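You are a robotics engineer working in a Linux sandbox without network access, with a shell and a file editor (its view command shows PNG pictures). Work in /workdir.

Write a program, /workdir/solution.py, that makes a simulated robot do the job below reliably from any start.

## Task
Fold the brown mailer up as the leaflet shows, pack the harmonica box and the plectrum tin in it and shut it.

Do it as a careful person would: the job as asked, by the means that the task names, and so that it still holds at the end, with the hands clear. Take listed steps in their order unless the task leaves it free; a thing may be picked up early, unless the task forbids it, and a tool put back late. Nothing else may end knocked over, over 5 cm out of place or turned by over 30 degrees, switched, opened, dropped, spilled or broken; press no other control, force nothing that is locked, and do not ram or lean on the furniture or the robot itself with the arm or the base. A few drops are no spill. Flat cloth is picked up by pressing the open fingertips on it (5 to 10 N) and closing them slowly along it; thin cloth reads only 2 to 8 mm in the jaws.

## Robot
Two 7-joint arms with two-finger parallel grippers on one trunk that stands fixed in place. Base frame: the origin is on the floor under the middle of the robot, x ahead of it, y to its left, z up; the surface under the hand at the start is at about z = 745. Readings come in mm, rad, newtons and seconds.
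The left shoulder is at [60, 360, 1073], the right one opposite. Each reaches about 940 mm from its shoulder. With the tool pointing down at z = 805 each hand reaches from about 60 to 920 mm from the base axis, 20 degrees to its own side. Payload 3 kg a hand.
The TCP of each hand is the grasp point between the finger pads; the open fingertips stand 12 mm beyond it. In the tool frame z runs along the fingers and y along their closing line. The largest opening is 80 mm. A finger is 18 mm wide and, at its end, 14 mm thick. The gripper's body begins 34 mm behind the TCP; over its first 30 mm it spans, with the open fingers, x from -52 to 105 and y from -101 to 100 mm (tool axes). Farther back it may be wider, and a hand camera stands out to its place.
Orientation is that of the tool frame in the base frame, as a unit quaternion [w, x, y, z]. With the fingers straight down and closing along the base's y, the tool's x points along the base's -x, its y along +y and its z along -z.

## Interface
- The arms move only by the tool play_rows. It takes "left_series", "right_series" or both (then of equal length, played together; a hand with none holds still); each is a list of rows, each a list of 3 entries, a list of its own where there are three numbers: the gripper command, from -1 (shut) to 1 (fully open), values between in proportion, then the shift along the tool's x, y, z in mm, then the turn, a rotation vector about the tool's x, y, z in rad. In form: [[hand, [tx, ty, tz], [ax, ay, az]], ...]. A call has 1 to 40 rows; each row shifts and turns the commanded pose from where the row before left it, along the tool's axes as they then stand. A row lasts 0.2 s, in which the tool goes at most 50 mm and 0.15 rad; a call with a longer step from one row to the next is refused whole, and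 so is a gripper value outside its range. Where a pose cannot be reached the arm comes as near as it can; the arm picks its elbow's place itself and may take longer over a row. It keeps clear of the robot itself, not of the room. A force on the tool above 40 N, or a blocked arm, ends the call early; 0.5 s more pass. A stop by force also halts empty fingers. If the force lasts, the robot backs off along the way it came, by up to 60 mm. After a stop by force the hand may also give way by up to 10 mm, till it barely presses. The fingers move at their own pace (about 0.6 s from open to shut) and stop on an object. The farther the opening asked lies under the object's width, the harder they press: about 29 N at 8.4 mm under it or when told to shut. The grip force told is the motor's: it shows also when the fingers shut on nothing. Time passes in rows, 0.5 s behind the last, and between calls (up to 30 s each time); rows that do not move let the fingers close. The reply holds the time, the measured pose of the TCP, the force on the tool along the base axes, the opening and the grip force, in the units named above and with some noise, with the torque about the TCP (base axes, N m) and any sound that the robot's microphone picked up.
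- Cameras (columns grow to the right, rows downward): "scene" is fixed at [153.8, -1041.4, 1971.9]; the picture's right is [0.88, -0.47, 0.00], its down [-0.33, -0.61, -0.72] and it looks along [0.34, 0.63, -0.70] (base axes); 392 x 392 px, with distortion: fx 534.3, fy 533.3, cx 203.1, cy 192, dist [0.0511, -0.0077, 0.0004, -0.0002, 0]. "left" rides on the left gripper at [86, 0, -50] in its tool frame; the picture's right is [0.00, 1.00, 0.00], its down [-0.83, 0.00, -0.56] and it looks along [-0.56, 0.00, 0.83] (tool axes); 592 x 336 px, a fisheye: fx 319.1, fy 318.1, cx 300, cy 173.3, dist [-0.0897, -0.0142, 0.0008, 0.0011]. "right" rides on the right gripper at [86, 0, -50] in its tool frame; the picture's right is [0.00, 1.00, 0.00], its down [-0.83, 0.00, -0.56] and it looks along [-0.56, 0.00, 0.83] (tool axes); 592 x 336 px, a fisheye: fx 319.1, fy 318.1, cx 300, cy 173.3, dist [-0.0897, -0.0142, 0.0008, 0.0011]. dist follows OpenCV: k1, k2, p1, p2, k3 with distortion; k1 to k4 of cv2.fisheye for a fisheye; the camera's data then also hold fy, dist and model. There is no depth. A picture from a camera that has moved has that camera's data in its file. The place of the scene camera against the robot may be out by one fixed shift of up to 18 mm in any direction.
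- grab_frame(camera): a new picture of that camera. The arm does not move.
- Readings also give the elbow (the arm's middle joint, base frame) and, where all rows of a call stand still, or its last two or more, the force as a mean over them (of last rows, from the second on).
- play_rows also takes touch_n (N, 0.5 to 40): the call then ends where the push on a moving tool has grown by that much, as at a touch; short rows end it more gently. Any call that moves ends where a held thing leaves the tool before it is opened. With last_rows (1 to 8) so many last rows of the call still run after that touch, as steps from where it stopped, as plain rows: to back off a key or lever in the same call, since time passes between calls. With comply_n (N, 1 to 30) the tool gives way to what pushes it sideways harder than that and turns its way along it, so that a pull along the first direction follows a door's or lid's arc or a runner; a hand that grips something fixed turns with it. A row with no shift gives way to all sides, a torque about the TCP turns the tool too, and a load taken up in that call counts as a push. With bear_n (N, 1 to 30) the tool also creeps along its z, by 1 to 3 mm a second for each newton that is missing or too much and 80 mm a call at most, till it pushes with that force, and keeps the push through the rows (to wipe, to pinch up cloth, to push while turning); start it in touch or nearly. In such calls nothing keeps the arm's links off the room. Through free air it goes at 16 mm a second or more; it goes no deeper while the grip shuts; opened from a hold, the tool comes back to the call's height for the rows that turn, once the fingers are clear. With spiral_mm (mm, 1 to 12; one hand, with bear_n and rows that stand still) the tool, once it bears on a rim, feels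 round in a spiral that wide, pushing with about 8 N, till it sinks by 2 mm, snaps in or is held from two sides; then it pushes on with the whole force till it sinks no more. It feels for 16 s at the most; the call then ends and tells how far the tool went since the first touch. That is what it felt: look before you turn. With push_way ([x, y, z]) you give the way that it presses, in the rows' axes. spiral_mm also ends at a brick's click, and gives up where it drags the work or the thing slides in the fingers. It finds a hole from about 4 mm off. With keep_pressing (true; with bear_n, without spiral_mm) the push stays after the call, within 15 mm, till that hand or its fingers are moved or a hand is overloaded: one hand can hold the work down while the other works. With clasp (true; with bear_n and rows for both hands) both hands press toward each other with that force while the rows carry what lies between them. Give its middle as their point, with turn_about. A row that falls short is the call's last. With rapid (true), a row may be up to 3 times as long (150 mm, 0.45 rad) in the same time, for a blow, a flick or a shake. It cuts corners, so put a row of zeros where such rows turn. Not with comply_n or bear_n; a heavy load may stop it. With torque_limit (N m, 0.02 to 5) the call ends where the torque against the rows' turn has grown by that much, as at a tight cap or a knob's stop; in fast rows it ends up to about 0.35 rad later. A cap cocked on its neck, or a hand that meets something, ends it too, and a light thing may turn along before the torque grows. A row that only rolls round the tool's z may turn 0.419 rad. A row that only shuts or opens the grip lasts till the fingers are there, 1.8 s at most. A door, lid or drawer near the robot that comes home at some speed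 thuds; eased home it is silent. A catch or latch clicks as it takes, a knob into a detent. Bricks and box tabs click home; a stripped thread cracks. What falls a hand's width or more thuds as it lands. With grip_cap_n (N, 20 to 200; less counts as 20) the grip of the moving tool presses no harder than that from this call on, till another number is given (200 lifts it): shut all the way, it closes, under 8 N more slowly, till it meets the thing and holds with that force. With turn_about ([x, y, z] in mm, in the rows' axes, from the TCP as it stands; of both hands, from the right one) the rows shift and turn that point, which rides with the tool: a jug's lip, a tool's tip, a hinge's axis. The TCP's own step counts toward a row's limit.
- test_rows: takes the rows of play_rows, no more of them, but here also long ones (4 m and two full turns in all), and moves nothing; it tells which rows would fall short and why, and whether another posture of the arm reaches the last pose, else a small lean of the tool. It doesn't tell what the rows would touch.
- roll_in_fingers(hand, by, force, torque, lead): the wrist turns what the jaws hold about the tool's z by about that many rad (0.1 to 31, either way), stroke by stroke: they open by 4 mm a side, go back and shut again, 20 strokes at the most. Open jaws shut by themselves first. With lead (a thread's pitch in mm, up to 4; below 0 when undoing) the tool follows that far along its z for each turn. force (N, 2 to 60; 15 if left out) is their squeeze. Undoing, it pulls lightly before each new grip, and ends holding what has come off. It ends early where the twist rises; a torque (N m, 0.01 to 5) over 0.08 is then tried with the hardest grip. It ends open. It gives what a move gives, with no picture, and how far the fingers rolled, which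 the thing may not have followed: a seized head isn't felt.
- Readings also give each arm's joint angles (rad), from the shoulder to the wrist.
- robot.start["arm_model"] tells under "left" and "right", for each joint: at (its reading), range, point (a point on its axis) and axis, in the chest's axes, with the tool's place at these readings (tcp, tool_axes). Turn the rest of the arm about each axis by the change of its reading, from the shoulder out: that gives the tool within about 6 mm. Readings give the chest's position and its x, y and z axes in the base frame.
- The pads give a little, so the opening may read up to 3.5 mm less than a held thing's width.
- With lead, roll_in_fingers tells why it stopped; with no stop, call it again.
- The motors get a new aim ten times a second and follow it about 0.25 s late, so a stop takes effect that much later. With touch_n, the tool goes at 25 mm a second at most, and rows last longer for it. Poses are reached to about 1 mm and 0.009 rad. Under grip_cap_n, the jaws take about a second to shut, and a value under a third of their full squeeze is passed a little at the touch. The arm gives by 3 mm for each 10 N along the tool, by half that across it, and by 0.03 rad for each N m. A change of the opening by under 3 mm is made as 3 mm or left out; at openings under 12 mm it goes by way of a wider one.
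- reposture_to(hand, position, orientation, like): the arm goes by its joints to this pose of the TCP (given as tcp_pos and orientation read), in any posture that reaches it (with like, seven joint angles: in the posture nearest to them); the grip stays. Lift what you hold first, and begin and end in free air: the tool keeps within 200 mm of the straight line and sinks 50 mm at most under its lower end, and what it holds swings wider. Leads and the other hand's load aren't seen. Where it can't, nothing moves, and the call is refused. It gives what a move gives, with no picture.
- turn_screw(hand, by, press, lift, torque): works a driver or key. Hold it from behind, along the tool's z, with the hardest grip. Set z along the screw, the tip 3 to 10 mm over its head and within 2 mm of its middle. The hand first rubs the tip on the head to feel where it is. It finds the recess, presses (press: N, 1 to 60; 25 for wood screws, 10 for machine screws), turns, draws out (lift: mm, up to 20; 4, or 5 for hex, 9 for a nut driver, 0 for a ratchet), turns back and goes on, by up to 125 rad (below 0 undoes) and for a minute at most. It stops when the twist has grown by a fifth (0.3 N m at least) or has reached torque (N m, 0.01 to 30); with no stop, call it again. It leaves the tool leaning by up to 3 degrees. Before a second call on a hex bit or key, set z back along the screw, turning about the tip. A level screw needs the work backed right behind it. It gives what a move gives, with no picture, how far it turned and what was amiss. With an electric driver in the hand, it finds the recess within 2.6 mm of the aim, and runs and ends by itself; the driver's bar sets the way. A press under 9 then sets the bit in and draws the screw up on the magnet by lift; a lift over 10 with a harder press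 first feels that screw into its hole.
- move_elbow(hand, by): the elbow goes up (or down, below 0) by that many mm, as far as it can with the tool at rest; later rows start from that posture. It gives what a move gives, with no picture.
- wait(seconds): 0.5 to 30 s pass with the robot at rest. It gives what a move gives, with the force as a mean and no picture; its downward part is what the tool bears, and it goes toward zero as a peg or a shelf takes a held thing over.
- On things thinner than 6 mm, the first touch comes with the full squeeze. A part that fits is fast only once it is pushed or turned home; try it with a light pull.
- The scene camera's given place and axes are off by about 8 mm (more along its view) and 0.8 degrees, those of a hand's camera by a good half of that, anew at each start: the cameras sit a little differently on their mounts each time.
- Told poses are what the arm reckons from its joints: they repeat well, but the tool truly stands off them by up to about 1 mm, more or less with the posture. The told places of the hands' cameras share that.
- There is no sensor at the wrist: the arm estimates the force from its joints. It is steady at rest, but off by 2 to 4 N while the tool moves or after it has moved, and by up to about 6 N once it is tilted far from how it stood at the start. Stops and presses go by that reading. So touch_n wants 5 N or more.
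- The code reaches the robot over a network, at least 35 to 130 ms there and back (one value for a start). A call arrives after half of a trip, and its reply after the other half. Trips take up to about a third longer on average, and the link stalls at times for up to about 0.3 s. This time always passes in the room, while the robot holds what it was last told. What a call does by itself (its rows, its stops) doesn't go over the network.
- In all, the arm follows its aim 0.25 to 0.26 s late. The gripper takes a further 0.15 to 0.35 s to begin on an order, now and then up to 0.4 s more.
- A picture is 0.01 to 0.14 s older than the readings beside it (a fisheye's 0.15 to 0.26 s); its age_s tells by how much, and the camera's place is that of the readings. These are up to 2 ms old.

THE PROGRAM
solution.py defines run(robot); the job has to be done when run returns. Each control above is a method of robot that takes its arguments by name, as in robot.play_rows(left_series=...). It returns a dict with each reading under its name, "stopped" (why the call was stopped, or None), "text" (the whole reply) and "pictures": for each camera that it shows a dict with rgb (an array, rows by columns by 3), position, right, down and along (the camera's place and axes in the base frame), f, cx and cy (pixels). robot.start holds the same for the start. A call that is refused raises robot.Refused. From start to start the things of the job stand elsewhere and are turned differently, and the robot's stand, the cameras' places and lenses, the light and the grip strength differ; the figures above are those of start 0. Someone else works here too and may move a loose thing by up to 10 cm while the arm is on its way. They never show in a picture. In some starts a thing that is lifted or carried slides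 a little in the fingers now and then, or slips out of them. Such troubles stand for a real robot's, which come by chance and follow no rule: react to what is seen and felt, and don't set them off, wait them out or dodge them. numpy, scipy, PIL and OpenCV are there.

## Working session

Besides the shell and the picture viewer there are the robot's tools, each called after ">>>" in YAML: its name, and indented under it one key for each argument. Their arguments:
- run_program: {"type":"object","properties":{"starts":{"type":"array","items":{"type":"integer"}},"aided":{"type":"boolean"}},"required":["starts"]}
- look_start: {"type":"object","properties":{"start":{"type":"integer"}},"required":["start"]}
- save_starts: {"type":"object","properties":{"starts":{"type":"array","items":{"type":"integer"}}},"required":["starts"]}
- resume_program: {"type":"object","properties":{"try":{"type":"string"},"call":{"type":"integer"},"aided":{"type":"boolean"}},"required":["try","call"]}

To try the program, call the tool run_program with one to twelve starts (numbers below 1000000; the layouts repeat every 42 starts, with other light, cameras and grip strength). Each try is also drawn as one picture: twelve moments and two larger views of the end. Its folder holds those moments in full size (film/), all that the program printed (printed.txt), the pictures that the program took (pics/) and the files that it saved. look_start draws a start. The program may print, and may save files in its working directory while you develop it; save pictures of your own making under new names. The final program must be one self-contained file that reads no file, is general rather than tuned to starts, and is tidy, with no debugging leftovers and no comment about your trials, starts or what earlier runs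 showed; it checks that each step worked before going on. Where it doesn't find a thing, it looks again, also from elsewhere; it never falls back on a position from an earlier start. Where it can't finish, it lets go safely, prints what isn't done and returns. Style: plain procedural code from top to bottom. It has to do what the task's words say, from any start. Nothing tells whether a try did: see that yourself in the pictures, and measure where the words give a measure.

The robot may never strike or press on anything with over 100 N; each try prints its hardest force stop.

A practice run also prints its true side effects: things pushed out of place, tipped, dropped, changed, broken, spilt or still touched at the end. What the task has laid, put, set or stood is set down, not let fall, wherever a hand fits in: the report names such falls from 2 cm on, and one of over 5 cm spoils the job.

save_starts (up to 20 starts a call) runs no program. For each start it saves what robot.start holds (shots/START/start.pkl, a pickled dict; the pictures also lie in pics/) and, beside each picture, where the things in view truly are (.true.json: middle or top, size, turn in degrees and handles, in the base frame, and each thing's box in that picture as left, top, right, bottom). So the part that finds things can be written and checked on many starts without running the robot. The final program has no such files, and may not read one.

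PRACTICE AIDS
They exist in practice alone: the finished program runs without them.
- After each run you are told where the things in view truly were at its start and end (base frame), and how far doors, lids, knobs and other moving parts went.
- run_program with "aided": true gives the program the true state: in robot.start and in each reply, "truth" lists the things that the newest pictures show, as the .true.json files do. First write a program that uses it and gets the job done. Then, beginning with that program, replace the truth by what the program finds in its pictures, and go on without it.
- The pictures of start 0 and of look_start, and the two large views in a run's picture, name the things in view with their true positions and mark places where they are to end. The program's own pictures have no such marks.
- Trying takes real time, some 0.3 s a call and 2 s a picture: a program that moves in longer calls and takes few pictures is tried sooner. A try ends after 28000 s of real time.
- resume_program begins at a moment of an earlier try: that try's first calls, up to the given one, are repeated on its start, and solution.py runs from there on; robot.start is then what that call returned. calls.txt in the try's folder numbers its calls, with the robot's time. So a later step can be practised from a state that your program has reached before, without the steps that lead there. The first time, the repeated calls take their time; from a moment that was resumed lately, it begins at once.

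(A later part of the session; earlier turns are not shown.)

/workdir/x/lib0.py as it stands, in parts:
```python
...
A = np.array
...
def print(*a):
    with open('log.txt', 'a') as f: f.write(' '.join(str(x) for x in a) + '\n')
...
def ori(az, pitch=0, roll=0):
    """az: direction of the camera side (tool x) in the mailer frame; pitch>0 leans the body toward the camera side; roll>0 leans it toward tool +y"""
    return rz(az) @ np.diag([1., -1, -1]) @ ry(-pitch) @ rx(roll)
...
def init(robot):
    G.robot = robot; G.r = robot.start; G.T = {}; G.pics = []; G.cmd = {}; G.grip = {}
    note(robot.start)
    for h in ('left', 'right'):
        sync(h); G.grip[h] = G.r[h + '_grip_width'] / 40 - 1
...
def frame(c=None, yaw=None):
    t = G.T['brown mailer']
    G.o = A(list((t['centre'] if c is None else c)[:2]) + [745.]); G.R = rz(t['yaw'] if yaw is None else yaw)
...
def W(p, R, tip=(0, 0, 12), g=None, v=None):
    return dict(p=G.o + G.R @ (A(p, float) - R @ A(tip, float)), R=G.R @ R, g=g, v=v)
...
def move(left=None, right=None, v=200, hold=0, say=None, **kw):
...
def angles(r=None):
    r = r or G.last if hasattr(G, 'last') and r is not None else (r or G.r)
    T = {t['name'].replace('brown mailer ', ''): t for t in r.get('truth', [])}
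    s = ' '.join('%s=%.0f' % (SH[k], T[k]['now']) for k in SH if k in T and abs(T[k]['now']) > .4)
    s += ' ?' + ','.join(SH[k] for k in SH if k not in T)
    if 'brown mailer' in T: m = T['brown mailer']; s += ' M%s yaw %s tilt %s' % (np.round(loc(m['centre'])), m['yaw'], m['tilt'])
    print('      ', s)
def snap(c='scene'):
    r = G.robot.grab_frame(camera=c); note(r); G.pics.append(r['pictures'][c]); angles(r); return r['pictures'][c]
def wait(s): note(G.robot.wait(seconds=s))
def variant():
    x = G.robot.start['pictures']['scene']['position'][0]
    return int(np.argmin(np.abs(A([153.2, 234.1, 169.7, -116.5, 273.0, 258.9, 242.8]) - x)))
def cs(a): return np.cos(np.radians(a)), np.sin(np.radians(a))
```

>>> run_program:
  starts: [30,72,114,156]
  aided: true

```text
start 30: the program ran to its end; ended at 36 s after 20 calls; force stops 0; side effects: band mailer back is still touched; picture: runs/012_start30/film.png
truly, at the start (base frame, mm): brown mailer middle [469.0, 6.0, 746.0], turned -92.0 degrees; harmonica box middle [598.0, 214.0, 756.0], turned -112.0 degrees; brown mailer inside top [473.0, 6.0, 748.0], turned -92.0 degrees; plectrum tin middle [643.0, -279.0, 754.0], turned -165.0 degrees; reel table middle [465.0, -420.0, 752.0], turned -90.0 degrees; brown mailer right inner wall middle [462.0, -183.0, 746.0], turned to 0.0 degrees (shut 90.0, open 0.0); empty reel middle [590.0, -452.0, 750.0], turned -90.0 degrees; brown mailer right wall top middle [463.0, -149.0, 746.0], turned to -0.0 degrees (shut 90.0, open 0.0); brown mailer left inner wall middle [475.0, 195.0, 746.0], turned to 0.0 degrees (shut 90.0, open 0.0); brown mailer right back ear middle [552.0, -107.0, 746.0], turned to 0.0 degrees (shut 90.0, open 0.0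); reel nut middle [390.0, -405.0, 752.0], turned -90.0 degrees; brown mailer left wall top middle [474.0, 161.0, 746.0], turned to 0.0 degrees (shut 90.0, open 0.0); brown mailer right outer wall middle [465.0, -114.0, 746.0], turned to -0.0 degrees (shut 90.0, open 0.0); brown mailer right lid wing middle [640.0, -100.0, 746.0], turned to 0.0 degrees (shut 90.0, open 0.0); guide roller middle [475.0, -500.0, 754.0], turned -90.0 degrees; brown mailer left back ear middle [559.0, 113.0, 746.0], turned to 0.0 degrees (shut 90.0, open 0.0)
truly, at the end (base frame, mm): brown mailer middle [394.0, -4.0, 747.0], turned -82.0 degrees; harmonica box middle [598.0, 214.0, 756.0], turned -112.0 degrees; brown mailer inside top [398.0, -4.0, 748.0], turned -82.0 degrees; plectrum tin middle [643.0, -279.0, 754.0], turned -165.0 degrees; brown mailer left back ear middle [464.0, 117.0, 747.0], turned to 1.3 degrees (shut 90.0, open 0.0); brown mailer back wall middle [481.0, 8.0, 746.0], turned to 0.1 degrees (shut 90.0, open 0.0); brown mailer front wall middle [307.0, -17.0, 747.0], turned to 0.4 degrees (shut 90.0, open 0.0); brown mailer right front ear middle [323.0, -125.0, 747.0], turned to 0.0 degrees (shut 90.0, open 0.0); brown mailer left lid wing middle [553.0, 120.0, 747.0], turned to 1.2 degrees (shut 90.0, open 0.0); brown mailer left outer wall middle [377.0, 115.0, 747.0], turned to 0.2 degrees (shut 90.0, open 0.0); brown mailer lid middle [567.0, 20.0, 747.0], turned to 0.2 degrees (shut 90.0, open 0.0); brown mailer left wall top middle [372.0, 149.0, 747.0], turned to -0.0 degrees (shut 90.0, open 0.0); brown mailer right outer wall middle [411.0, -123.0, 747.0], turned to 0.0 degrees (shut 90.0, open 0.0); brown mailer left inner wall middle [367.0, 183.0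, 747.0], turned to -0.0 degrees (shut 90.0, open 0.0); brown mailer right wall top middle [416.0, -158.0, 747.0], turned to 0.0 degrees (shut 90.0, open 0.0); brown mailer left front ear middle [293.0, 92.0, 747.0], turned to 0.0 degrees (shut 90.0, open 0.0)
truly, parts that move: brown mailer right inner wall turns from 90 (shut) to 0 (open) degrees: 0 at the start, 0 to 0 on the way, 0 at the end; brown mailer right wall top turns from 90 (shut) to 0 (open) degrees: -0 at the start, -0 to -0 on the way, 0 at the end; brown mailer left inner wall turns from 90 (shut) to 0 (open) degrees: 0 at the start, 0 to 0 on the way, -0 at the end; brown mailer right back ear turns from 90 (shut) to 0 (open) degrees: 0 at the start, 0 to 0 on the way, 0 at the end; brown mailer left wall top turns from 90 (shut) to 0 (open) degrees: 0 at the start, 0 to 0 on the way, -0 at the end; brown mailer right outer wall turns from 90 (shut) to 0 (open) degrees: -0 at the start, -0 to -0 on the way, 0 at the end; brown mailer right lid wing turns from 90 (shut) to 0 (open) degrees: 0 at the start, 0 to 0 on the way, 0 at the end; brown mailer left back ear turns from 90 (shut) to 0 (open) degrees: 0 at the start, 0 to 1.3 on the way, 1.3 at the end

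start 72: the program ran to its end; ended at 20 s after 17 calls; force stops 1, the hardest at 40 N; side effects: band mailer is still touched; picture: runs/012_start72/film.png
truly, at the start (base frame, mm): brown mailer middle [469.0, 6.0, 746.0], turned -92.0 degrees; harmonica box middle [598.0, 214.0, 756.0], turned -112.0 degrees; brown mailer inside top [473.0, 6.0, 748.0], turned -92.0 degrees; plectrum tin middle [643.0, -279.0, 754.0], turned -165.0 degrees; brown mailer left lid wing middle [647.0, 100.0, 746.0], turned to 0.0 degrees (shut 90.0, open 0.0); brown mailer right inner wall middle [462.0, -183.0, 746.0], turned to 0.0 degrees (shut 90.0, open 0.0); brown mailer left back ear middle [559.0, 113.0, 746.0], turned to 0.0 degrees (shut 90.0, open 0.0); brown mailer right back ear middle [552.0, -107.0, 746.0], turned to 0.0 degrees (shut 90.0, open 0.0); brown mailer right wall top middle [463.0, -149.0, 746.0], turned to -0.0 degrees (shut 90.0, open 0.0); brown mailer right lid wing middle [640.0, -100.0, 746.0], turned to 0.0 degrees (shut 90.0, open 0.0); brown mailer right outer wall middle [465.0, -114.0, 746.0], turned to -0.0 degrees (shut 90.0, open 0.0); brown mailer left inner wall middle [475.0, 195.0, 746.0], turned to 0.0 degrees (shut 90.0, open 0.0); reel table middle [465.0, -420.0, 752.0], turned -90.0 degrees; leaflet middle [850.0, 29.0, 878.0], turned -91.0 degrees; brown mailer left wall top middle [474.0, 161.0, 746.0], turned to 0.0 degrees (shut 90.0, open 0.0); empty reel middle [590.0, -452.0, 750.0], turned -90.0 degrees
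truly, at the end (base frame, mm): brown mailer middle [469.0, 7.0, 746.0], turned -92.0 degrees; harmonica box middle [598.0, 214.0, 756.0], turned -112.0 degrees; brown mailer inside top [473.0, 7.0, 748.0], turned -92.0 degrees; plectrum tin middle [643.0, -279.0, 754.0], turned -165.0 degrees; brown mailer right inner wall middle [463.0, -182.0, 747.0], turned to 0.8 degrees (shut 90.0, open 0.0); brown mailer left outer wall middle [474.0, 127.0, 747.0], turned to 0.0 degrees (shut 90.0, open 0.0); brown mailer right wall top middle [464.0, -147.0, 747.0], turned to 0.7 degrees (shut 90.0, open 0.0); brown mailer left wall top middle [475.0, 162.0, 747.0], turned to -0.0 degrees (shut 90.0, open 0.0); brown mailer left back ear middle [560.0, 114.0, 747.0], turned to 0.0 degrees (shut 90.0, open 0.0); brown mailer back wall middle [557.0, 4.0, 746.0], turned to -0.0 degrees (shut 90.0, open 0.0); brown mailer front wall middle [382.0, 11.0, 747.0], turned to 0.0 degrees (shut 90.0, open 0.0); brown mailer left front ear middle [387.0, 120.0, 747.0], turned to 0.0 degrees (shut 90.0, open 0.0); brown mailer right outer wall middle [465.0, -112.0, 747.0], turned to 0.0 degrees (shut 90.0, open 0.0); brown mailer left inner wall middle [476.0, 197.0, 747.0], turned to -0.0 degrees (shut 90.0, open 0.0); brown mailer right front ear middle [379.0, -99.0, 747.0], turned to 0.0 degrees (shut 90.0, open 0.0); brown mailer right back ear middle [552.0, -105.0, 747.0], turned to 0.0 degrees (shut 90.0, open 0.0)
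truly, parts that move: brown mailer left lid wing turns from 90 (shut) to 0 (open) degrees: 0 at the start, 0 to 0 on the way, 0 at the end; brown mailer right inner wall turns from 90 (shut) to 0 (open) degrees: 0 at the start, 0 to 3.7 on the way, 0.8 at the end; brown mailer left back ear turns from 90 (shut) to 0 (open) degrees: 0 at the start, 0 to 0 on the way, 0 at the end; brown mailer right back ear turns from 90 (shut) to 0 (open) degrees: 0 at the start, 0 to 0 on the way, 0 at the end; brown mailer right wall top turns from 90 (shut) to 0 (open) degrees: -0 at the start, -0 to 4 on the way, 0.7 at the end; brown mailer right lid wing turns from 90 (shut) to 0 (open) degrees: 0 at the start, 0 to 0 on the way, 0 at the end; brown mailer right outer wall turns from 90 (shut) to 0 (open) degrees: -0 at the start, -0 to 3.7 on the way, 0 at the end; brown mailer left inner wall turns from 90 (shut) to 0 (open) degrees: 0 at the start, 0 to 0 on the way, -0 at the end

start 114: the program ran to its end; ended at 24 s after 18 calls; force stops 3, the hardest at 40 N; side effects: band mailer is still touched; picture: runs/012_start114/film.png
truly, at the start (base frame, mm): brown mailer middle [469.0, 6.0, 746.0], turned -92.0 degrees; harmonica box middle [598.0, 214.0, 756.0], turned -112.0 degrees; brown mailer inside top [473.0, 6.0, 748.0], turned -92.0 degrees; plectrum tin middle [643.0, -279.0, 754.0], turned -165.0 degrees; brown mailer left back ear middle [559.0, 113.0, 746.0], turned to 0.0 degrees (shut 90.0, open 0.0); brown mailer left inner wall middle [475.0, 195.0, 746.0], turned to 0.0 degrees (shut 90.0, open 0.0); brown mailer left lid wing middle [647.0, 100.0, 746.0], turned to 0.0 degrees (shut 90.0, open 0.0); brown mailer left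 wall top middle [474.0, 161.0, 746.0], turned to 0.0 degrees (shut 90.0, open 0.0); brown mailer left outer wall middle [473.0, 126.0, 746.0], turned to -0.0 degrees (shut 90.0, open 0.0); brown mailer back wall middle [557.0, 3.0, 746.0], turned to -0.0 degrees (shut 90.0, open 0.0); brown mailer lid middle [643.0, 0.0, 746.0], turned to -0.0 degrees (shut 90.0, open 0.0); brown mailer left front ear middle [386.0, 119.0, 746.0], turned to -0.0 degrees (shut 90.0, open 0.0); empty reel middle [590.0, -452.0, 750.0], turned -90.0 degrees; reel table middle [465.0, -420.0, 752.0], turned -90.0 degrees; leaflet middle [850.0, 29.0, 878.0], turned -91.0 degrees; brown mailer right inner wall middle [462.0, -183.0, 746.0], turned to 0.0 degrees (shut 90.0, open 0.0)
truly, at the end (base frame, mm): brown mailer middle [470.0, 5.0, 747.0], turned -92.0 degrees; harmonica box middle [598.0, 214.0, 756.0], turned -112.0 degrees; brown mailer inside top [474.0, 5.0, 748.0], turned -92.0 degrees; plectrum tin middle [643.0, -279.0, 754.0], turned -165.0 degrees; brown mailer back wall middle [558.0, 2.0, 746.0], turned to -0.0 degrees (shut 90.0, open 0.0); brown mailer front wall middle [383.0, 8.0, 747.0], turned to 1.1 degrees (shut 90.0, open 0.0); brown mailer right back ear middle [553.0, -107.0, 747.0], turned to 0.0 degrees (shut 90.0, open 0.0); brown mailer right front ear middle [380.0, -102.0, 747.0], turned to -0.0 degrees (shut 90.0, open 0.0); brown mailer right outer wall middle [467.0, -115.0, 747.0], turned to 0.0 degrees (shut 90.0, open 0.0); brown mailer right wall top middle [465.0, -150.0, 747.0], turned to -0.0 degrees (shut 90.0, open 0.0); brown mailer lid middle [645.0, 0.0, 746.0], turned to 0.0 degrees (shut 90.0, open 0.0); brown mailer right lid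 wing middle [642.0, -100.0, 746.0], turned to 0.0 degrees (shut 90.0, open 0.0); brown mailer right inner wall middle [464.0, -184.0, 747.0], turned to -0.0 degrees (shut 90.0, open 0.0); brown mailer left back ear middle [560.0, 112.0, 747.0], turned to 0.0 degrees (shut 90.0, open 0.0); brown mailer left front ear middle [387.0, 118.0, 747.0], turned to -0.0 degrees (shut 90.0, open 0.0); brown mailer left outer wall middle [474.0, 125.0, 747.0], turned to 0.0 degrees (shut 90.0, open 0.0)
truly, parts that move: brown mailer left back ear turns from 90 (shut) to 0 (open) degrees: 0 at the start, 0 to 0 on the way, 0 at the end; brown mailer left inner wall turns from 90 (shut) to 0 (open) degrees: 0 at the start, 0 to 0 on the way, 0 at the end; brown mailer left lid wing turns from 90 (shut) to 0 (open) degrees: 0 at the start, 0 to 0 on the way, 0 at the end; brown mailer left wall top turns from 90 (shut) to 0 (open) degrees: 0 at the start, 0 to 0 on the way, 0 at the end; brown mailer left outer wall turns from 90 (shut) to 0 (open) degrees: -0 at the start, -0 to -0 on the way, 0 at the end; brown mailer back wall turns from 90 (shut) to 0 (open) degrees: -0 at the start, -0 to 0.8 on the way, -0 at the end; brown mailer lid turns from 90 (shut) to 0 (open) degrees: -0 at the start, -0 to -0 on the way, 0 at the end; brown mailer left front ear turns from 90 (shut) to 0 (open) degrees: -0 at the start, -0 to -0 on the way, -0 at the end

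start 156: the program ran to its end; ended at 23 s after 18 calls; force stops 0; side effects: band mailer back is still touched; picture: runs/012_start156/film.png
truly, at the start (base frame, mm): brown mailer middle [469.0, 6.0, 746.0], turned -92.0 degrees; harmonica box middle [598.0, 214.0, 756.0], turned -112.0 degrees; brown mailer inside top [473.0, 6.0, 748.0], turned -92.0 degrees; plectrum tin middle [643.0, -279.0, 754.0], turned -165.0 degrees; brown mailer right inner wall middle [462.0, -183.0, 746.0], turned to 0.0 degrees (shut 90.0, open 0.0); brown mailer right wall top middle [463.0, -149.0, 746.0], turned to -0.0 degrees (shut 90.0, open 0.0); brown mailer right back ear middle [552.0, -107.0, 746.0], turned to 0.0 degrees (shut 90.0, open 0.0); brown mailer right outer wall middle [465.0, -114.0, 746.0], turned to -0.0 degrees (shut 90.0, open 0.0); brown mailer right lid wing middle [640.0, -100.0, 746.0], turned to 0.0 degrees (shut 90.0, open 0.0); reel table middle [465.0, -420.0, 752.0], turned -90.0 degrees; brown mailer right front ear middle [378.0, -101.0, 746.0], turned to -0.0 degrees (shut 90.0, open 0.0); brown mailer left back ear middle [559.0, 113.0, 746.0], turned to 0.0 degrees (shut 90.0, open 0.0); empty reel middle [590.0, -452.0, 750.0], turned -90.0 degrees; brown mailer left inner wall middle [475.0, 195.0, 746.0], turned to 0.0 degrees (shut 90.0, open 0.0); brown mailer back wall middle [557.0, 3.0, 746.0], turned to -0.0 degrees (shut 90.0, open 0.0); reel nut middle [390.0, -405.0, 752.0], turned -90.0 degrees
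truly, at the end (base frame, mm): brown mailer middle [471.0, 5.0, 747.0], turned -92.0 degrees; harmonica box middle [598.0, 214.0, 756.0], turned -112.0 degrees; brown mailer inside top [475.0, 5.0, 748.0], turned -92.0 degrees; plectrum tin middle [643.0, -279.0, 754.0], turned -165.0 degrees; brown mailer back wall middle [559.0, 2.0, 746.0], turned to -0.0 degrees (shut 90.0, open 0.0); brown mailer front wall middle [383.0, 8.0, 747.0], turned to 0.9 degrees (shut 90.0, open 0.0); brown mailer right back ear middle [554.0, -108.0, 747.0], turned to 0.0 degrees (shut 90.0, open 0.0); brown mailer lid middle [645.0, 0.0, 747.0], turned to 0.1 degrees (shut 90.0, open 0.0); brown mailer right front ear middle [381.0, -102.0, 747.0], turned to -0.0 degrees (shut 90.0, open 0.0); brown mailer right lid wing middle [642.0, -101.0, 747.0], turned to 0.1 degrees (shut 90.0, open 0.0); brown mailer right outer wall middle [467.0, -115.0, 747.0], turned to 0.0 degrees (shut 90.0, open 0.0); brown mailer right wall top middle [466.0, -150.0, 747.0], turned to -0.0 degrees (shut 90.0, open 0.0); brown mailer left back ear middle [561.0, 112.0, 747.0], turned to 0.0 degrees (shut 90.0, open 0.0); brown mailer left front ear middle [387.0, 118.0, 747.0], turned to -0.0 degrees (shut 90.0, open 0.0); brown mailer left lid wing middle [648.0, 100.0, 747.0], turned to 0.0 degrees (shut 90.0, open 0.0); brown mailer tuck flap middle [728.0, -3.0, 747.0], turned to -0.0 degrees (shut 90.0, open 0.0)
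truly, parts that move: brown mailer right inner wall turns from 90 (shut) to 0 (open) degrees: 0 at the start, 0 to 0 on the way, 0 at the end; brown mailer right wall top turns from 90 (shut) to 0 (open) degrees: -0 at the start, -0 to -0 on the way, -0 at the end; brown mailer right back ear turns from 90 (shut) to 0 (open) degrees: 0 at the start, 0 to 0 on the way, 0 at the end; brown mailer right outer wall turns from 90 (shut) to 0 (open) degrees: -0 at the start, -0 to -0 on the way, 0 at the end; brown mailer right lid wing turns from 90 (shut) to 0 (open) degrees: 0 at the start, 0 to 0.1 on the way, 0.1 at the end; brown mailer right front ear turns from 90 (shut) to 0 (open) degrees: -0 at the start, -0 to -0 on the way, -0 at the end; brown mailer left back ear turns from 90 (shut) to 0 (open) degrees: 0 at the start, 0 to 0 on the way, 0 at the end; brown mailer left inner wall turns from 90 (shut) to 0 (open) degrees: 0 at the start, 0 to 0 on the way, 0 at the end
```

```bash
cd /workdir; for i in 4 3 2 1; do ./lg $i | sed 's/ ?[a-zA-Z,]*//; s/tilt 0//'; done
```

```text
/workdir/runs/012_start114
variant 2
  9.3 press L | l tip[39.9 39.9  5.2] err[-0.1 -0.1  5.2] F[-3.2 -3.8 12.3] w0.0
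        M[0. 0. 1.] yaw -92.0 
 11.3 in | r tip[  39.8 -127.2    0.2] err[-0.1 -1.9  0.5] F[ 0.8 -7.   5.7] w0.0
        M[-0.  1.  1.] yaw -92.0 
 12.3 up | r tip[  40.1 -126.5    7. ] err[ 0.1 -1.6 -1. ] F[-1.  -3.1 -2.1] w0.0
       F=2 B=1 M[1. 1. 2.] yaw -92.0 tilt 1
       F=1 M[1. 1. 1.] yaw -92.0 
   !! ['stopped in row 5 (right hand): the force on the tool passed its limit at 40 N (the readings are from after the']
 14.5 in | r tip[  39.9 -130.9    0.9] err[0. 0. 0.] F[-0.3  0.4 -0.4] w4.3
       F=1 M[1. 1. 1.] yaw -92.0 
 15.6 up | r tip[  39.7 -124.4   11.4] err[-0.2 -0.1 -0.3] F[-0.9  0.6 -1.7] w0.0
       F=1 M[1. 1. 1.] yaw -92.0 
       F=1 M[1. 1. 1.] yaw -92.0 
   !! ['stopped in row 4 (right hand): the force on the tool passed its limit at 40 N (the readings are from after the']
 17.7 in | r tip[  39.4 -131.1    1.3] err[0. 0. 0.] F[-1.1  1.6  0.4] w0.0
       F=1 M[1. 1. 1.] yaw -92.0 
 18.8 up | r tip[  40.5 -123.6   15. ] err[ 0.5 -0.3 -0.2] F[-0.9  1.4 -0.5] w0.0
       F=1 M[1. 1. 1.] yaw -92.0 
       F=1 M[1. 1. 1.] yaw -92.0 
   !! ['stopped in row 7 (right hand): the force on the tool passed its limit at 40 N (the readings are from after the']
 21.5 in | r tip[  40.4 -127.4    1.9] err[0. 0. 0.] F[-1.5 -0.2 -0.1] w0.0
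       F=1 M[1. 1. 1.] yaw -92.0 
 22.7 up | r tip[  39.9 -121.3   22.6] err[-0.1 -0.7 -0.2] F[-0.4  0.9 -0.1] w0.0
       F=1 M[1. 1. 1.] yaw -92.0 
       F=1 M[1. 1. 2.] yaw -92.0 
       F=1 M[1. 1. 2.] yaw -92.0 
/workdir/runs/012_start156
variant 3
  8.7 press L | l tip[ 39.7 100.1   5.3] err[-0.3  0.1  5.3] F[-3.9 -3.9 14.3] w0.0
        M[0. 0. 2.] yaw -92.0 
 10.6 in | r tip[ 40.  -78.7   2.3] err[-0.  -2.1  0.3] F[ 0.7 -6.  -0.7] w80.0
        M[-0.  1.  2.] yaw -92.0 
 11.4 up | r tip[ 40.7 -77.8   8.4] err[ 0.7 -1.7 -1.3] F[-0.9 -4.6 -0.7] w80.0
       B=2 M[1. 1. 3.] yaw -92.0 tilt 2
        M[1. 1. 2.] yaw -92.0 
 13.9 in | r tip[ 40.4 -77.9   3.9] err[ 0.4 -1.2  0.1] F[ 3.  -2.5 -1.8] w80.0
        M[1. 1. 2.] yaw -92.0 
 14.9 up | r tip[ 40.1 -77.4  14.7] err[ 0.1 -1.7 -0.4] F[ 1.3 -5.  -2.5] w80.0
       F=1 B=3 M[1. 2. 5.] yaw -92.0 tilt 3
       F=1 M[1. 2. 2.] yaw -92.0 
 17.5 in | r tip[ 40.  -78.    6.7] err[-0.  -1.   0.1] F[-0.5 -4.1 -1.6] w80.0
       F=0 M[1. 2. 2.] yaw -92.0 
 18.4 up | r tip[ 39.8 -77.3  20.2] err[-0.2 -2.3 -1. ] F[ 0.6 -7.3 -4.1] w80.0
       F=1 B=4 M[1. 2. 6.] yaw -92.0 tilt 4
       F=1 M[1. 2. 2.] yaw -92.0 
 21.2 in | r tip[ 40.  -78.4   9.6] err[-0.1 -1.2  0.2] F[ 0.4 -2.  -2.1] w80.0
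       F=1 M[1. 2. 2.] yaw -92.0 
 22.4 up | r tip[ 40.2 -73.4  31.2] err[ 0.2 -0.8 -0.1] F[ 1.1 -0.4 -3.4] w80.0
       F=1 M[1. 2. 2.] yaw -92.0 
       F=1 M[1. 2. 2.] yaw -92.0 
       F=1 M[1. 2. 2.] yaw -92.0 
/workdir/runs/012_start30
variant 0
        M[0. 0. 1.] yaw -92.0 
  4.9 press | l tip[ 0.3 -0.1  3.4] err[ 0.3 -0.2  3.4] F[-2.6 -0.1  7.4] w80.0
  9.8 drag | l tip[   0.4 -143.4    3.5] err[0.4 1.5 3.5] F[0.3 5.1 8.1] w80.0
        M[  3. -89.   2.] yaw -90.0 
 15.0 hold | l tip[-69.6  85.2   5.6] err[0.4 0.2 3.6] F[-2.8  0.4 10.3] w0.0
 19.8 under | r tip[ 70.4 -79.8  16.1] err[ 0.4 -0.6 -0.9] F[-1.4 -0.1 -1.7] w80.0
        M[1. 2. 2.] yaw -89.0 
 21.1 a0 | r tip[ 69.6 -78.5  22.5] err[-0.4  0.2 -0.5] F[-1.5  1.1 -1.8] w80.0
       F=0 B=2 M[1. 2. 4.] yaw -89.0 tilt 2
 22.3 a5 | r tip[ 69.7 -78.5  27.5] err[-0.3  0.  -0.3] F[-0.8  0.1 -2.7] w80.0
       F=1 B=4 lo=1 M[1. 2. 5.] yaw -89.0 tilt 4
 23.7 a15 | r tip[ 70.4 -76.6  37. ] err[ 0.4  0.2 -0.2] F[ 1.2 -1.2 -2.2] w80.0
       F=2 B=6 lo=1 M[2. 3. 8.] yaw -89.0 tilt 6
 25.2 a30 | r tip[ 70.1 -71.3  50.2] err[ 0.1  0.  -0.3] F[ 0.7 -2.1 -0.8] w80.0
       F=3 B=10 lo=1 M[ 3.  5. 12.] yaw -88.0 tilt 10
 26.4 back | r tip[ 69.7 -78.1  28.3] err[-0.3  0.4  0.5] F[-1.6  0.5  0.4] w80.0
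       F=2 B=2 lo=1 M[3. 4. 4.] yaw -88.0 tilt 2
 27.8 60 | r tip[ 70.7 -47.8  60.8] err[ 0.7 -1.4 -0.5] F[ 0.6 -5.2 -1.9] w80.0
       F=6 B=16 lbe=1 lo=1 lw=1 M[10. 17. 19.] yaw -82.0 tilt 16
 28.9 back | r tip[ 70.1 -75.2  42. ] err[0.1 0.2 0.2] F[-1.8  0.5 -0.6] w80.0
       lbe=1 lw=1 M[10. 14.  2.] yaw -82.0 
 30.8 90 | r tip[ 70.3 -16.5  58.4] err[ 0.3  0.1 -0. ] F[ 0.1  0.9 -1.1] w80.0
       lbe=1 lw=1 M[10. 14.  2.] yaw -82.0 
 32.2 back | r tip[ 70.5 -66.9  52.1] err[0.5 0.  0.6] F[-1.7  0.9 -0.6] w80.0
       lbe=1 lw=1 M[10. 14.  2.] yaw -82.0 
       lbe=1 lw=1 M[10. 14.  2.] yaw -82.0 
       lbe=1 lw=1 M[10. 14.  2.] yaw -82.0 
/workdir/runs/012_start72
variant 1
  5.7 press L | l tip[-50.6   0.5   4.9] err[-0.6  0.4  4.9] F[-2.6 -4.1 12.4] w0.0
        M[0. 0. 1.] yaw -92.0 
  7.7 in | r tip[227.8  -0.2   0.5] err[ 3.1 -0.2  0.8] F[10.  -1.5  6.1] w0.0
        M[0. 0. 1.] yaw -92.0 
  8.6 up | r tip[226.5  -0.6   7.6] err[ 2.1 -0.6 -0.4] F[6.8 0.  1.5] w0.0
       ro=2 rt=1 M[-2. -0.  1.] yaw -92.0 
       ro=0 rt=1 M[-2. -0.  1.] yaw -92.0 
 11.1 in | r tip[226.4  -0.1   0.6] err[ 1.7 -0.1  0.6] F[5.9 0.4 3.8] w0.0
       rt=1 M[-2. -0.  1.] yaw -92.0 
 12.1 up | r tip[225.6  -0.   11.7] err[ 1.5 -0.   0. ] F[ 4.6 -1.9  1.6] w0.0
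       ro=3 rt=3 ri=3 M[-2. -0.  1.] yaw -92.0 
       rt=1 ri=1 M[-2. -0.  1.] yaw -92.0 
 14.6 in | r tip[226.5   0.    1.1] err[1.9 0.  0.7] F[ 5.2 -1.   4.5] w0.0
       rt=1 ri=1 M[-2. -0.  1.] yaw -92.0 
 15.5 up | r tip[225.2  -0.   14.7] err[ 1.5 -0.  -0.5] F[ 5.4 -0.8  2.6] w0.0
       ro=4 rt=4 ri=4 M[-2. -0.  1.] yaw -92.0 
       rt=1 ri=1 M[-2. -0.  1.] yaw -92.0 
   !! ['stopped in row 7 (right hand): the force on the tool passed its limit at 40 N (the readings are from after the']
 18.1 in | r tip[227.5  -0.1   1.7] err[0. 0. 0.] F[-0.2  0.8  2.1] w6.6
       rt=1 ri=1 M[-2. -0.  1.] yaw -92.0 
 19.3 up | r tip[223.5  -0.4  22.2] err[ 1.1 -0.3 -0.6] F[-0.1 -0.   2.2] w0.0
       rt=1 ri=1 M[-1. -0.  2.] yaw -92.0 
       rt=1 ri=1 M[-1. -0.  1.] yaw -92.0 
       rt=1 ri=1 M[-1. -0.  1.] yaw -92.0 
```

```bash
cd /workdir
cat > x/e1.py <<'EOF'
def run(robot):
    init(robot); frame(); V = variant(); print('variant', V)
    if V == 2:
        L = ori(180, 22); hp = [-10, 0]; az = 0; u = A([1., 0, 0]); h0 = A([88., 0, 0]); r0 = 130.3; g = 2
    else:
        move(W([-100, 100, 150], ori(180), g=2))
        L = ori(90, 22); hp = [0, 32]; az = -90; u = A([0, -1., 0]); h0 = A([0, -56.5, 0]); r0 = 62.5; g = 50
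    def P(a, r, lean, v=None, z=.6):
        c, s = cs(a)
        return W(h0 + u * r * c + [0, 0, z + r * s], ori(az, lean), (-8.8, 0, 12), g=g, v=v)
    move(W(hp + [100], L, g=2), P(0, r0 + 5, 0, z=80))
    move(W(hp + [12], L), P(0, r0 + 5, 0, z=5), hold=1)
    move(W(hp + [.5], L), P(0, r0 + 5, 0), v=8, say='press L')
    snap('left')
    r = r0 - 2.5
    move(right=P(0, r, 0), v=15, hold=1, say='in')
    if V == 2:
        move(right=[P(4, r, 0), P(8, r - 1, 8), P(14, r - 3, 20), P(22, r - 8, 30)], v=50, say='up'); angles()
        move(right=[P(35, r - 20, 35), P(50, r - 40, 40)], v=80, say='up'); angles()
        move(right=[P(70, 70, 40), P(90, 55, 40)], v=80, hold=2, say='up'); angles()
        move(right=[P(60, 55, 40), P(35, 55, 40)], v=80, hold=2, say='back'); angles()
        move(right=[P(15, 150, 20)], v=100, say='back'); angles()
        snap('scene'); return
    move(right=[P(7, r, 0), P(14, r, 5), P(22, r, 12), P(30, r - 1, 20), P(40, r - 4, 25)], v=50, say='up'); angles()
    if V == 0:
        for a in (60, 90, 110, 130):
            move(right=[P(b, 50, 25) for b in range(a - 20, a + 1, 10)], v=80, hold=2, say='to %d' % a); angles()
            move(right=[P(b, 50, 25) for b in range(a - 15, max(10, a - 76), -15)], v=100, hold=1, say='back'); angles()
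    if V == 1:
        move(right=[P(b, 48, 30) for b in range(60, 141, 10)], v=80, hold=2, say='to 140'); angles()
        wait(8); angles()
        move(right=[P(b, 48, 30) for b in range(125, 40, -15)], v=100, hold=1, say='back'); angles()
        wait(3); angles()
    snap('scene')
EOF
./mk x/lib0.py x/e1.py
```

```text
(no output)
```

>>> run_program:
  starts: [30,72,114]
  aided: true

```text
start 30: the program ran to its end; ended at 29 s after 16 calls; force stops 0; side effects: band mailer is still touched; picture: runs/013_start30/film.png
truly, at the start (base frame, mm): brown mailer middle [469.0, 6.0, 746.0], turned -92.0 degrees; harmonica box middle [598.0, 214.0, 756.0], turned -112.0 degrees; brown mailer inside top [473.0, 6.0, 748.0], turned -92.0 degrees; plectrum tin middle [643.0, -279.0, 754.0], turned -165.0 degrees; reel table middle [465.0, -420.0, 752.0], turned -90.0 degrees; brown mailer right inner wall middle [462.0, -183.0, 746.0], turned to 0.0 degrees (shut 90.0, open 0.0); empty reel middle [590.0, -452.0, 750.0], turned -90.0 degrees; brown mailer right wall top middle [463.0, -149.0, 746.0], turned to -0.0 degrees (shut 90.0, open 0.0); brown mailer left inner wall middle [475.0, 195.0, 746.0], turned to 0.0 degrees (shut 90.0, open 0.0); brown mailer right back ear middle [552.0, -107.0, 746.0], turned to 0.0 degrees (shut 90.0, open 0.0); reel nut middle [390.0, -405.0, 752.0], turned -90.0 degrees; brown mailer left wall top middle [474.0, 161.0, 746.0], turned to 0.0 degrees (shut 90.0, open 0.0); brown mailer right outer wall middle [465.0, -114.0, 746.0], turned to -0.0 degrees (shut 90.0, open 0.0); brown mailer right lid wing middle [640.0, -100.0, 746.0], turned to 0.0 degrees (shut 90.0, open 0.0); guide roller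 middle [475.0, -500.0, 754.0], turned -90.0 degrees; brown mailer left back ear middle [559.0, 113.0, 746.0], turned to 0.0 degrees (shut 90.0, open 0.0)
truly, at the end (base frame, mm): brown mailer middle [470.0, 6.0, 746.0], turned -92.0 degrees; harmonica box middle [598.0, 214.0, 756.0], turned -112.0 degrees; brown mailer inside top [474.0, 6.0, 748.0], turned -92.0 degrees; plectrum tin middle [643.0, -279.0, 754.0], turned -165.0 degrees; brown mailer front wall middle [383.0, 9.0, 747.0], turned to 1.0 degrees (shut 90.0, open 0.0); brown mailer back wall middle [559.0, 3.0, 746.0], turned to -0.0 degrees (shut 90.0, open 0.0); brown mailer left front ear middle [387.0, 118.0, 747.0], turned to 0.0 degrees (shut 90.0, open 0.0); brown mailer right back ear middle [553.0, -107.0, 747.0], turned to 0.0 degrees (shut 90.0, open 0.0); brown mailer right front ear middle [380.0, -101.0, 747.0], turned to 0.0 degrees (shut 90.0, open 0.0); brown mailer left back ear middle [561.0, 113.0, 747.0], turned to 0.0 degrees (shut 90.0, open 0.0); brown mailer right outer wall middle [467.0, -114.0, 746.0], turned to 0.0 degrees (shut 90.0, open 0.0); brown mailer left outer wall middle [474.0, 126.0, 747.0], turned to 0.0 degrees (shut 90.0, open 0.0); brown mailer lid middle [645.0, 0.0, 747.0], turned to 0.0 degrees (shut 90.0, open 0.0); brown mailer right wall top middle [465.0, -149.0, 747.0], turned to -0.0 degrees (shut 90.0, open 0.0); brown mailer left wall top middle [475.0, 161.0, 747.0], turned to -0.0 degrees (shut 90.0, open 0.0); brown mailer right lid wing middle [642.0, -100.0, 747.0], turned to 0.0 degrees (shut 90.0, open 0.0)
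truly, parts that move: brown mailer right inner wall turns from 90 (shut) to 0 (open) degrees: 0 at the start, 0 to 0 on the way, 0 at the end; brown mailer right wall top turns from 90 (shut) to 0 (open) degrees: -0 at the start, -0 to -0 on the way, -0 at the end; brown mailer left inner wall turns from 90 (shut) to 0 (open) degrees: 0 at the start, 0 to 0 on the way, 0 at the end; brown mailer right back ear turns from 90 (shut) to 0 (open) degrees: 0 at the start, 0 to 0 on the way, 0 at the end; brown mailer left wall top turns from 90 (shut) to 0 (open) degrees: 0 at the start, 0 to 0 on the way, -0 at the end; brown mailer right outer wall turns from 90 (shut) to 0 (open) degrees: -0 at the start, -0 to -0 on the way, 0 at the end; brown mailer right lid wing turns from 90 (shut) to 0 (open) degrees: 0 at the start, 0 to 0 on the way, 0 at the end; brown mailer left back ear turns from 90 (shut) to 0 (open) degrees: 0 at the start, 0 to 0 on the way, 0 at the end

start 72: the program ran to its end; ended at 31 s after 12 calls; force stops 0; side effects: band mailer is still touched; picture: runs/013_start72/film.png
truly, at the start (base frame, mm): brown mailer middle [469.0, 6.0, 746.0], turned -92.0 degrees; harmonica box middle [598.0, 214.0, 756.0], turned -112.0 degrees; brown mailer inside top [473.0, 6.0, 748.0], turned -92.0 degrees; plectrum tin middle [643.0, -279.0, 754.0], turned -165.0 degrees; brown mailer left lid wing middle [647.0, 100.0, 746.0], turned to 0.0 degrees (shut 90.0, open 0.0); brown mailer right inner wall middle [462.0, -183.0, 746.0], turned to 0.0 degrees (shut 90.0, open 0.0); brown mailer left back ear middle [559.0, 113.0, 746.0], turned to 0.0 degrees (shut 90.0, open 0.0); brown mailer right back ear middle [552.0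, -107.0, 746.0], turned to 0.0 degrees (shut 90.0, open 0.0); brown mailer right wall top middle [463.0, -149.0, 746.0], turned to -0.0 degrees (shut 90.0, open 0.0); brown mailer right lid wing middle [640.0, -100.0, 746.0], turned to 0.0 degrees (shut 90.0, open 0.0); brown mailer right outer wall middle [465.0, -114.0, 746.0], turned to -0.0 degrees (shut 90.0, open 0.0); brown mailer left inner wall middle [475.0, 195.0, 746.0], turned to 0.0 degrees (shut 90.0, open 0.0); reel table middle [465.0, -420.0, 752.0], turned -90.0 degrees; leaflet middle [850.0, 29.0, 878.0], turned -91.0 degrees; brown mailer left wall top middle [474.0, 161.0, 746.0], turned to 0.0 degrees (shut 90.0, open 0.0); empty reel middle [590.0, -452.0, 750.0], turned -90.0 degrees
truly, at the end (base frame, mm): brown mailer middle [470.0, 6.0, 746.0], turned -92.0 degrees; harmonica box middle [598.0, 214.0, 756.0], turned -112.0 degrees; brown mailer inside top [474.0, 6.0, 748.0], turned -92.0 degrees; plectrum tin middle [643.0, -279.0, 754.0], turned -165.0 degrees; brown mailer front wall middle [383.0, 9.0, 747.0], turned to 1.1 degrees (shut 90.0, open 0.0); brown mailer back wall middle [558.0, 3.0, 746.0], turned to -0.0 degrees (shut 90.0, open 0.0); brown mailer left front ear middle [387.0, 118.0, 747.0], turned to 0.0 degrees (shut 90.0, open 0.0); brown mailer right front ear middle [380.0, -101.0, 747.0], turned to 0.0 degrees (shut 90.0, open 0.0); brown mailer left back ear middle [560.0, 113.0, 747.0], turned to 0.0 degrees (shut 90.0, open 0.0); brown mailer right back ear middle [553.0, -107.0, 747.0], turned to 0.0 degrees (shut 90.0, open 0.0); brown mailer left outer wall middle [474.0, 126.0, 747.0], turned to 0.0 degrees (shut 90.0, open 0.0); brown mailer right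 outer wall middle [466.0, -114.0, 747.0], turned to 0.0 degrees (shut 90.0, open 0.0); brown mailer lid middle [645.0, 0.0, 747.0], turned to 0.0 degrees (shut 90.0, open 0.0); brown mailer left wall top middle [475.0, 160.0, 747.0], turned to -0.0 degrees (shut 90.0, open 0.0); brown mailer right wall top middle [465.0, -149.0, 747.0], turned to -0.0 degrees (shut 90.0, open 0.0); brown mailer left lid wing middle [648.0, 100.0, 747.0], turned to 0.0 degrees (shut 90.0, open 0.0)
truly, parts that move: brown mailer left lid wing turns from 90 (shut) to 0 (open) degrees: 0 at the start, 0 to 0 on the way, 0 at the end; brown mailer right inner wall turns from 90 (shut) to 0 (open) degrees: 0 at the start, 0 to 0 on the way, 0 at the end; brown mailer left back ear turns from 90 (shut) to 0 (open) degrees: 0 at the start, 0 to 0 on the way, 0 at the end; brown mailer right back ear turns from 90 (shut) to 0 (open) degrees: 0 at the start, 0 to 0 on the way, 0 at the end; brown mailer right wall top turns from 90 (shut) to 0 (open) degrees: -0 at the start, -0 to -0 on the way, -0 at the end; brown mailer right lid wing turns from 90 (shut) to 0 (open) degrees: 0 at the start, 0 to 0 on the way, 0 at the end; brown mailer right outer wall turns from 90 (shut) to 0 (open) degrees: -0 at the start, -0 to -0 on the way, 0 at the end; brown mailer left inner wall turns from 90 (shut) to 0 (open) degrees: 0 at the start, 0 to 0 on the way, 0 at the end

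start 114: the program ran to its end; ended at 18 s after 11 calls; force stops 0; side effects: band mailer is still touched; picture: runs/013_start114/film.png
truly, at the start (base frame, mm): brown mailer middle [469.0, 6.0, 746.0], turned -92.0 degrees; harmonica box middle [598.0, 214.0, 756.0], turned -112.0 degrees; brown mailer inside top [473.0, 6.0, 748.0], turned -92.0 degrees; plectrum tin middle [643.0, -279.0, 754.0], turned -165.0 degrees; brown mailer left back ear middle [559.0, 113.0, 746.0], turned to 0.0 degrees (shut 90.0, open 0.0); brown mailer left inner wall middle [475.0, 195.0, 746.0], turned to 0.0 degrees (shut 90.0, open 0.0); brown mailer left lid wing middle [647.0, 100.0, 746.0], turned to 0.0 degrees (shut 90.0, open 0.0); brown mailer left wall top middle [474.0, 161.0, 746.0], turned to 0.0 degrees (shut 90.0, open 0.0); brown mailer left outer wall middle [473.0, 126.0, 746.0], turned to -0.0 degrees (shut 90.0, open 0.0); brown mailer back wall middle [557.0, 3.0, 746.0], turned to -0.0 degrees (shut 90.0, open 0.0); brown mailer lid middle [643.0, 0.0, 746.0], turned to -0.0 degrees (shut 90.0, open 0.0); brown mailer left front ear middle [386.0, 119.0, 746.0], turned to -0.0 degrees (shut 90.0, open 0.0); empty reel middle [590.0, -452.0, 750.0], turned -90.0 degrees; reel table middle [465.0, -420.0, 752.0], turned -90.0 degrees; leaflet middle [850.0, 29.0, 878.0], turned -91.0 degrees; brown mailer right inner wall middle [462.0, -183.0, 746.0], turned to 0.0 degrees (shut 90.0, open 0.0)
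truly, at the end (base frame, mm): brown mailer middle [469.0, 7.0, 746.0], turned -92.0 degrees; harmonica box middle [598.0, 214.0, 756.0], turned -112.0 degrees; brown mailer inside top [473.0, 7.0, 748.0], turned -92.0 degrees; plectrum tin middle [643.0, -279.0, 754.0], turned -165.0 degrees; brown mailer right inner wall middle [462.0, -182.0, 749.0], turned to 1.3 degrees (shut 90.0, open 0.0); brown mailer front wall middle [381.0, 10.0, 747.0], turned to 0.0 degrees (shut 90.0, open 0.0); brown mailer back wall middle [557.0, 3.0, 746.0], turned to -0.0 degrees (shut 90.0, open 0.0); brown mailer right wall top middle [463.0, -148.0, 747.0], turned to 1.2 degrees (shut 90.0, open 0.0); brown mailer left outer wall middle [473.0, 127.0, 747.0], turned to 0.0 degrees (shut 90.0, open 0.0); brown mailer left front ear middle [386.0, 120.0, 747.0], turned to 0.0 degrees (shut 90.0, open 0.0); brown mailer left back ear middle [559.0, 113.0, 747.0], turned to 0.0 degrees (shut 90.0, open 0.0); brown mailer right outer wall middle [465.0, -113.0, 747.0], turned to 0.6 degrees (shut 90.0, open 0.0); brown mailer right front ear middle [378.0, -100.0, 747.0], turned to 0.0 degrees (shut 90.0, open 0.0); brown mailer right back ear middle [552.0, -106.0, 747.0], turned to 0.0 degrees (shut 90.0, open 0.0); brown mailer lid middle [643.0, 0.0, 746.0], turned to 0.0 degrees (shut 90.0, open 0.0); reel table middle [465.0, -420.0, 752.0], turned -90.0 degrees
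truly, parts that move: brown mailer left back ear turns from 90 (shut) to 0 (open) degrees: 0 at the start, 0 to 0 on the way, 0 at the end; brown mailer left inner wall turns from 90 (shut) to 0 (open) degrees: 0 at the start, 0 to 0 on the way, -0 at the end; brown mailer left lid wing turns from 90 (shut) to 0 (open) degrees: 0 at the start, 0 to 0 on the way, 0 at the end; brown mailer left wall top turns from 90 (shut) to 0 (open) degrees: 0 at the start, 0 to 0 on the way, -0 at the end; brown mailer left outer wall turns from 90 (shut) to 0 (open) degrees: -0 at the start, -0 to -0 on the way, 0 at the end; brown mailer back wall turns from 90 (shut) to 0 (open) degrees: -0 at the start, -0 to -0 on the way, -0 at the end; brown mailer lid turns from 90 (shut) to 0 (open) degrees: -0 at the start, -0 to -0 on the way, 0 at the end; brown mailer left front ear turns from 90 (shut) to 0 (open) degrees: -0 at the start, -0 to -0 on the way, 0 at the end
```

```bash
cd /workdir; for i in 3 2 1; do ./lg $i | sed 's/tilt 0//'; done
```

```text
/workdir/runs/013_start114
variant 2
  6.8 press L | l tip[-10.2  -0.4   6.1] err[-0.2 -0.4  5.6] F[ 1.3 -3.5 13.7] w1.8 | r tip[232.5  -0.4   0.7] err[ 0.4 -0.4  0.1] F[-1.6  1.7  1.7] w1.8
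        ?L,lw,rw,T M[0. 0. 1.] yaw -92.0 
  8.3 in | r tip[227.    0.2   1.3] err[2.3 0.2 0.7] F[7.1 0.9 3.9] w1.8
 11.1 up | r tip[206.8  -0.3  40.6] err[ 0.1 -0.3 -0.5] F[2.  0.2 0.9] w1.8
       ro=1 rt=1 ri=1 ?L,lw,rw,T M[-1. -0.  1.] yaw -92.0 
 12.5 up | r tip[151.5  -0.7  62.1] err[ 0.3 -0.6 -0.1] F[ 0.2  0.4 -0.8] w1.8
       ro=1 rt=1 ri=1 ?L,lw,rw,T M[-1. -0.  1.] yaw -92.0 
 14.6 up | r tip[94.2 -0.2 50.4] err[-0.5 -0.1  0.5] F[1.2 0.2 0. ] w1.8
       ro=1 rt=1 ri=1 ?L,lw,rw,T M[-1. -0.  1.] yaw -92.0 
 16.4 back | r tip[139.8  -0.3  26.6] err[-0.  -0.3  0.1] F[-1.   1.4  1.6] w1.8
       ro=1 rt=1 ri=1 ?L,lw,rw,T M[-1. -0.  1.] yaw -92.0 
 18.0 back | r tip[241.2  -0.2  36.9] err[ 0.1 -0.2  0.5] F[-1.8 -0.7 -1.3] w1.8
       ro=1 rt=1 ri=1 ?L,lw,rw,T M[-1. -0.  1.] yaw -92.0 
       ro=1 rt=1 ri=1 ?L,lw,rw,T M[-1. -0.  1.] yaw -92.0 
/workdir/runs/013_start30
variant 0
  9.8 press L | l tip[ 0.7 32.   6.6] err[0.7 0.1 6.1] F[-0.6 -3.4 12.8] w2.7 | r tip[  -0.4 -132.6    0.9] err[-0.5  0.2  0.3] F[-2.   1.   0.1] w50.1
        ?li,ri,lw,T M[0. 0. 1.] yaw -92.0 
 11.3 in | r tip[   0.  -127.9    0.7] err[-0.  -2.6  0.1] F[ 0.5 -5.9  0.7] w50.1
 14.0 up | r tip[  -0.  -107.8   32.7] err[ 0.  -0.4 -0.2] F[-1.2 -1.3 -2.1] w50.1
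       F=1 ?li,ri,lw,T M[-0.  1.  1.] yaw -92.0 
 15.6 to 60 | r tip[  0.1 -89.3  40.5] err[0.1 0.1 0.3] F[-1.5  0.4 -1.6] w50.1
       F=1 ?li,ri,lw,T M[-0.  1.  1.] yaw -92.0 
 17.0 back | r tip[   0.2 -112.9   10.1] err[ 0.2 -0.1  0.3] F[-2.9  0.2 -0.8] w50.1
       F=1 ?li,ri,lw,T M[-0.  1.  1.] yaw -92.0 
 19.0 to 90 | r tip[  0.7 -64.4  47.5] err[0.7 0.  0.6] F[-1.6 -0.5 -0.3] w50.1
       F=1 ?li,ri,lw,T M[-0.  1.  1.] yaw -92.0 
 20.8 back | r tip[   0.5 -112.5   10.2] err[0.5 0.2 0.4] F[-1.7  1.4 -0.5] w50.1
       F=1 ?li,ri,lw,T M[-0.  1.  1.] yaw -92.0 
 23.1 to 110 | r tip[ -0.1 -47.2  44.4] err[-0.1  0.1  0.6] F[-1.2  0.6 -0.8] w50.1
       F=1 ?li,ri,lw,T M[-0.  1.  1.] yaw -92.0 
 24.9 back | r tip[  -0.4 -105.3   26.1] err[-0.3  0.1  0.6] F[-0.9  1.3  0.3] w50.1
       F=1 ?li,ri,lw,T M[-0.  1.  1.] yaw -92.0 
 27.1 to 130 | r tip[ -0.  -32.   35.4] err[-0.   0.3  0.2] F[-2.6 -1.2 -0.8] w50.1
       F=1 ?li,ri,lw,T M[-0.  1.  1.] yaw -92.0 
 28.9 back | r tip[  0.  -93.3  38.3] err[ 0.  -0.1  0.5] F[-2.   1.  -1.3] w50.1
       F=1 ?li,ri,lw,T M[-0.  1.  1.] yaw -92.0 
       F=1 ?li,ri,lw,T M[-0.  1.  1.] yaw -92.0 
/workdir/runs/013_start72
variant 1
  9.5 press L | l tip[ 0.  31.9  5.8] err[ 0.  -0.1  5.3] F[-3.5 -2.8 14.3] w2.0 | r tip[  -0.4 -133.8    0.8] err[-0.4 -1.   0.2] F[ 0.4 -0.2  2.9] w49.9
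        ?li,ri,rw,T M[0. 0. 1.] yaw -92.0 
 10.9 in | r tip[   0.2 -127.7    1.1] err[ 0.2 -2.4  0.5] F[ 0.  -3.6  3.4] w49.9
 13.4 up | r tip[   0.4 -107.8   32.9] err[ 0.3 -0.4  0. ] F[ 2.5 -0.8  2.2] w49.9
       F=1 ?li,ri,rw,T M[-0.  1.  1.] yaw -92.0 
 16.4 to 140 | r tip[ -0.  -27.9  27.1] err[-0.  -0.5  0.1] F[ 1.1 -0.8  1.6] w49.9
       F=1 ?li,ri,rw,T M[-0.  1.  1.] yaw -92.0 
       F=1 ?li,ri,rw,T M[-0.  1.  1.] yaw -92.0 
 26.9 back | r tip[ -0.3 -95.7  33.4] err[-0.3 -0.7  0.4] F[ 1.1 -0.4  1.7] w49.9
       F=1 ?li,ri,rw,T M[-0.  1.  1.] yaw -92.0 
       F=1 ?li,ri,rw,T M[-0.  1.  1.] yaw -92.0 
       F=1 ?li,ri,rw,T M[-0.  1.  1.] yaw -92.0 
```

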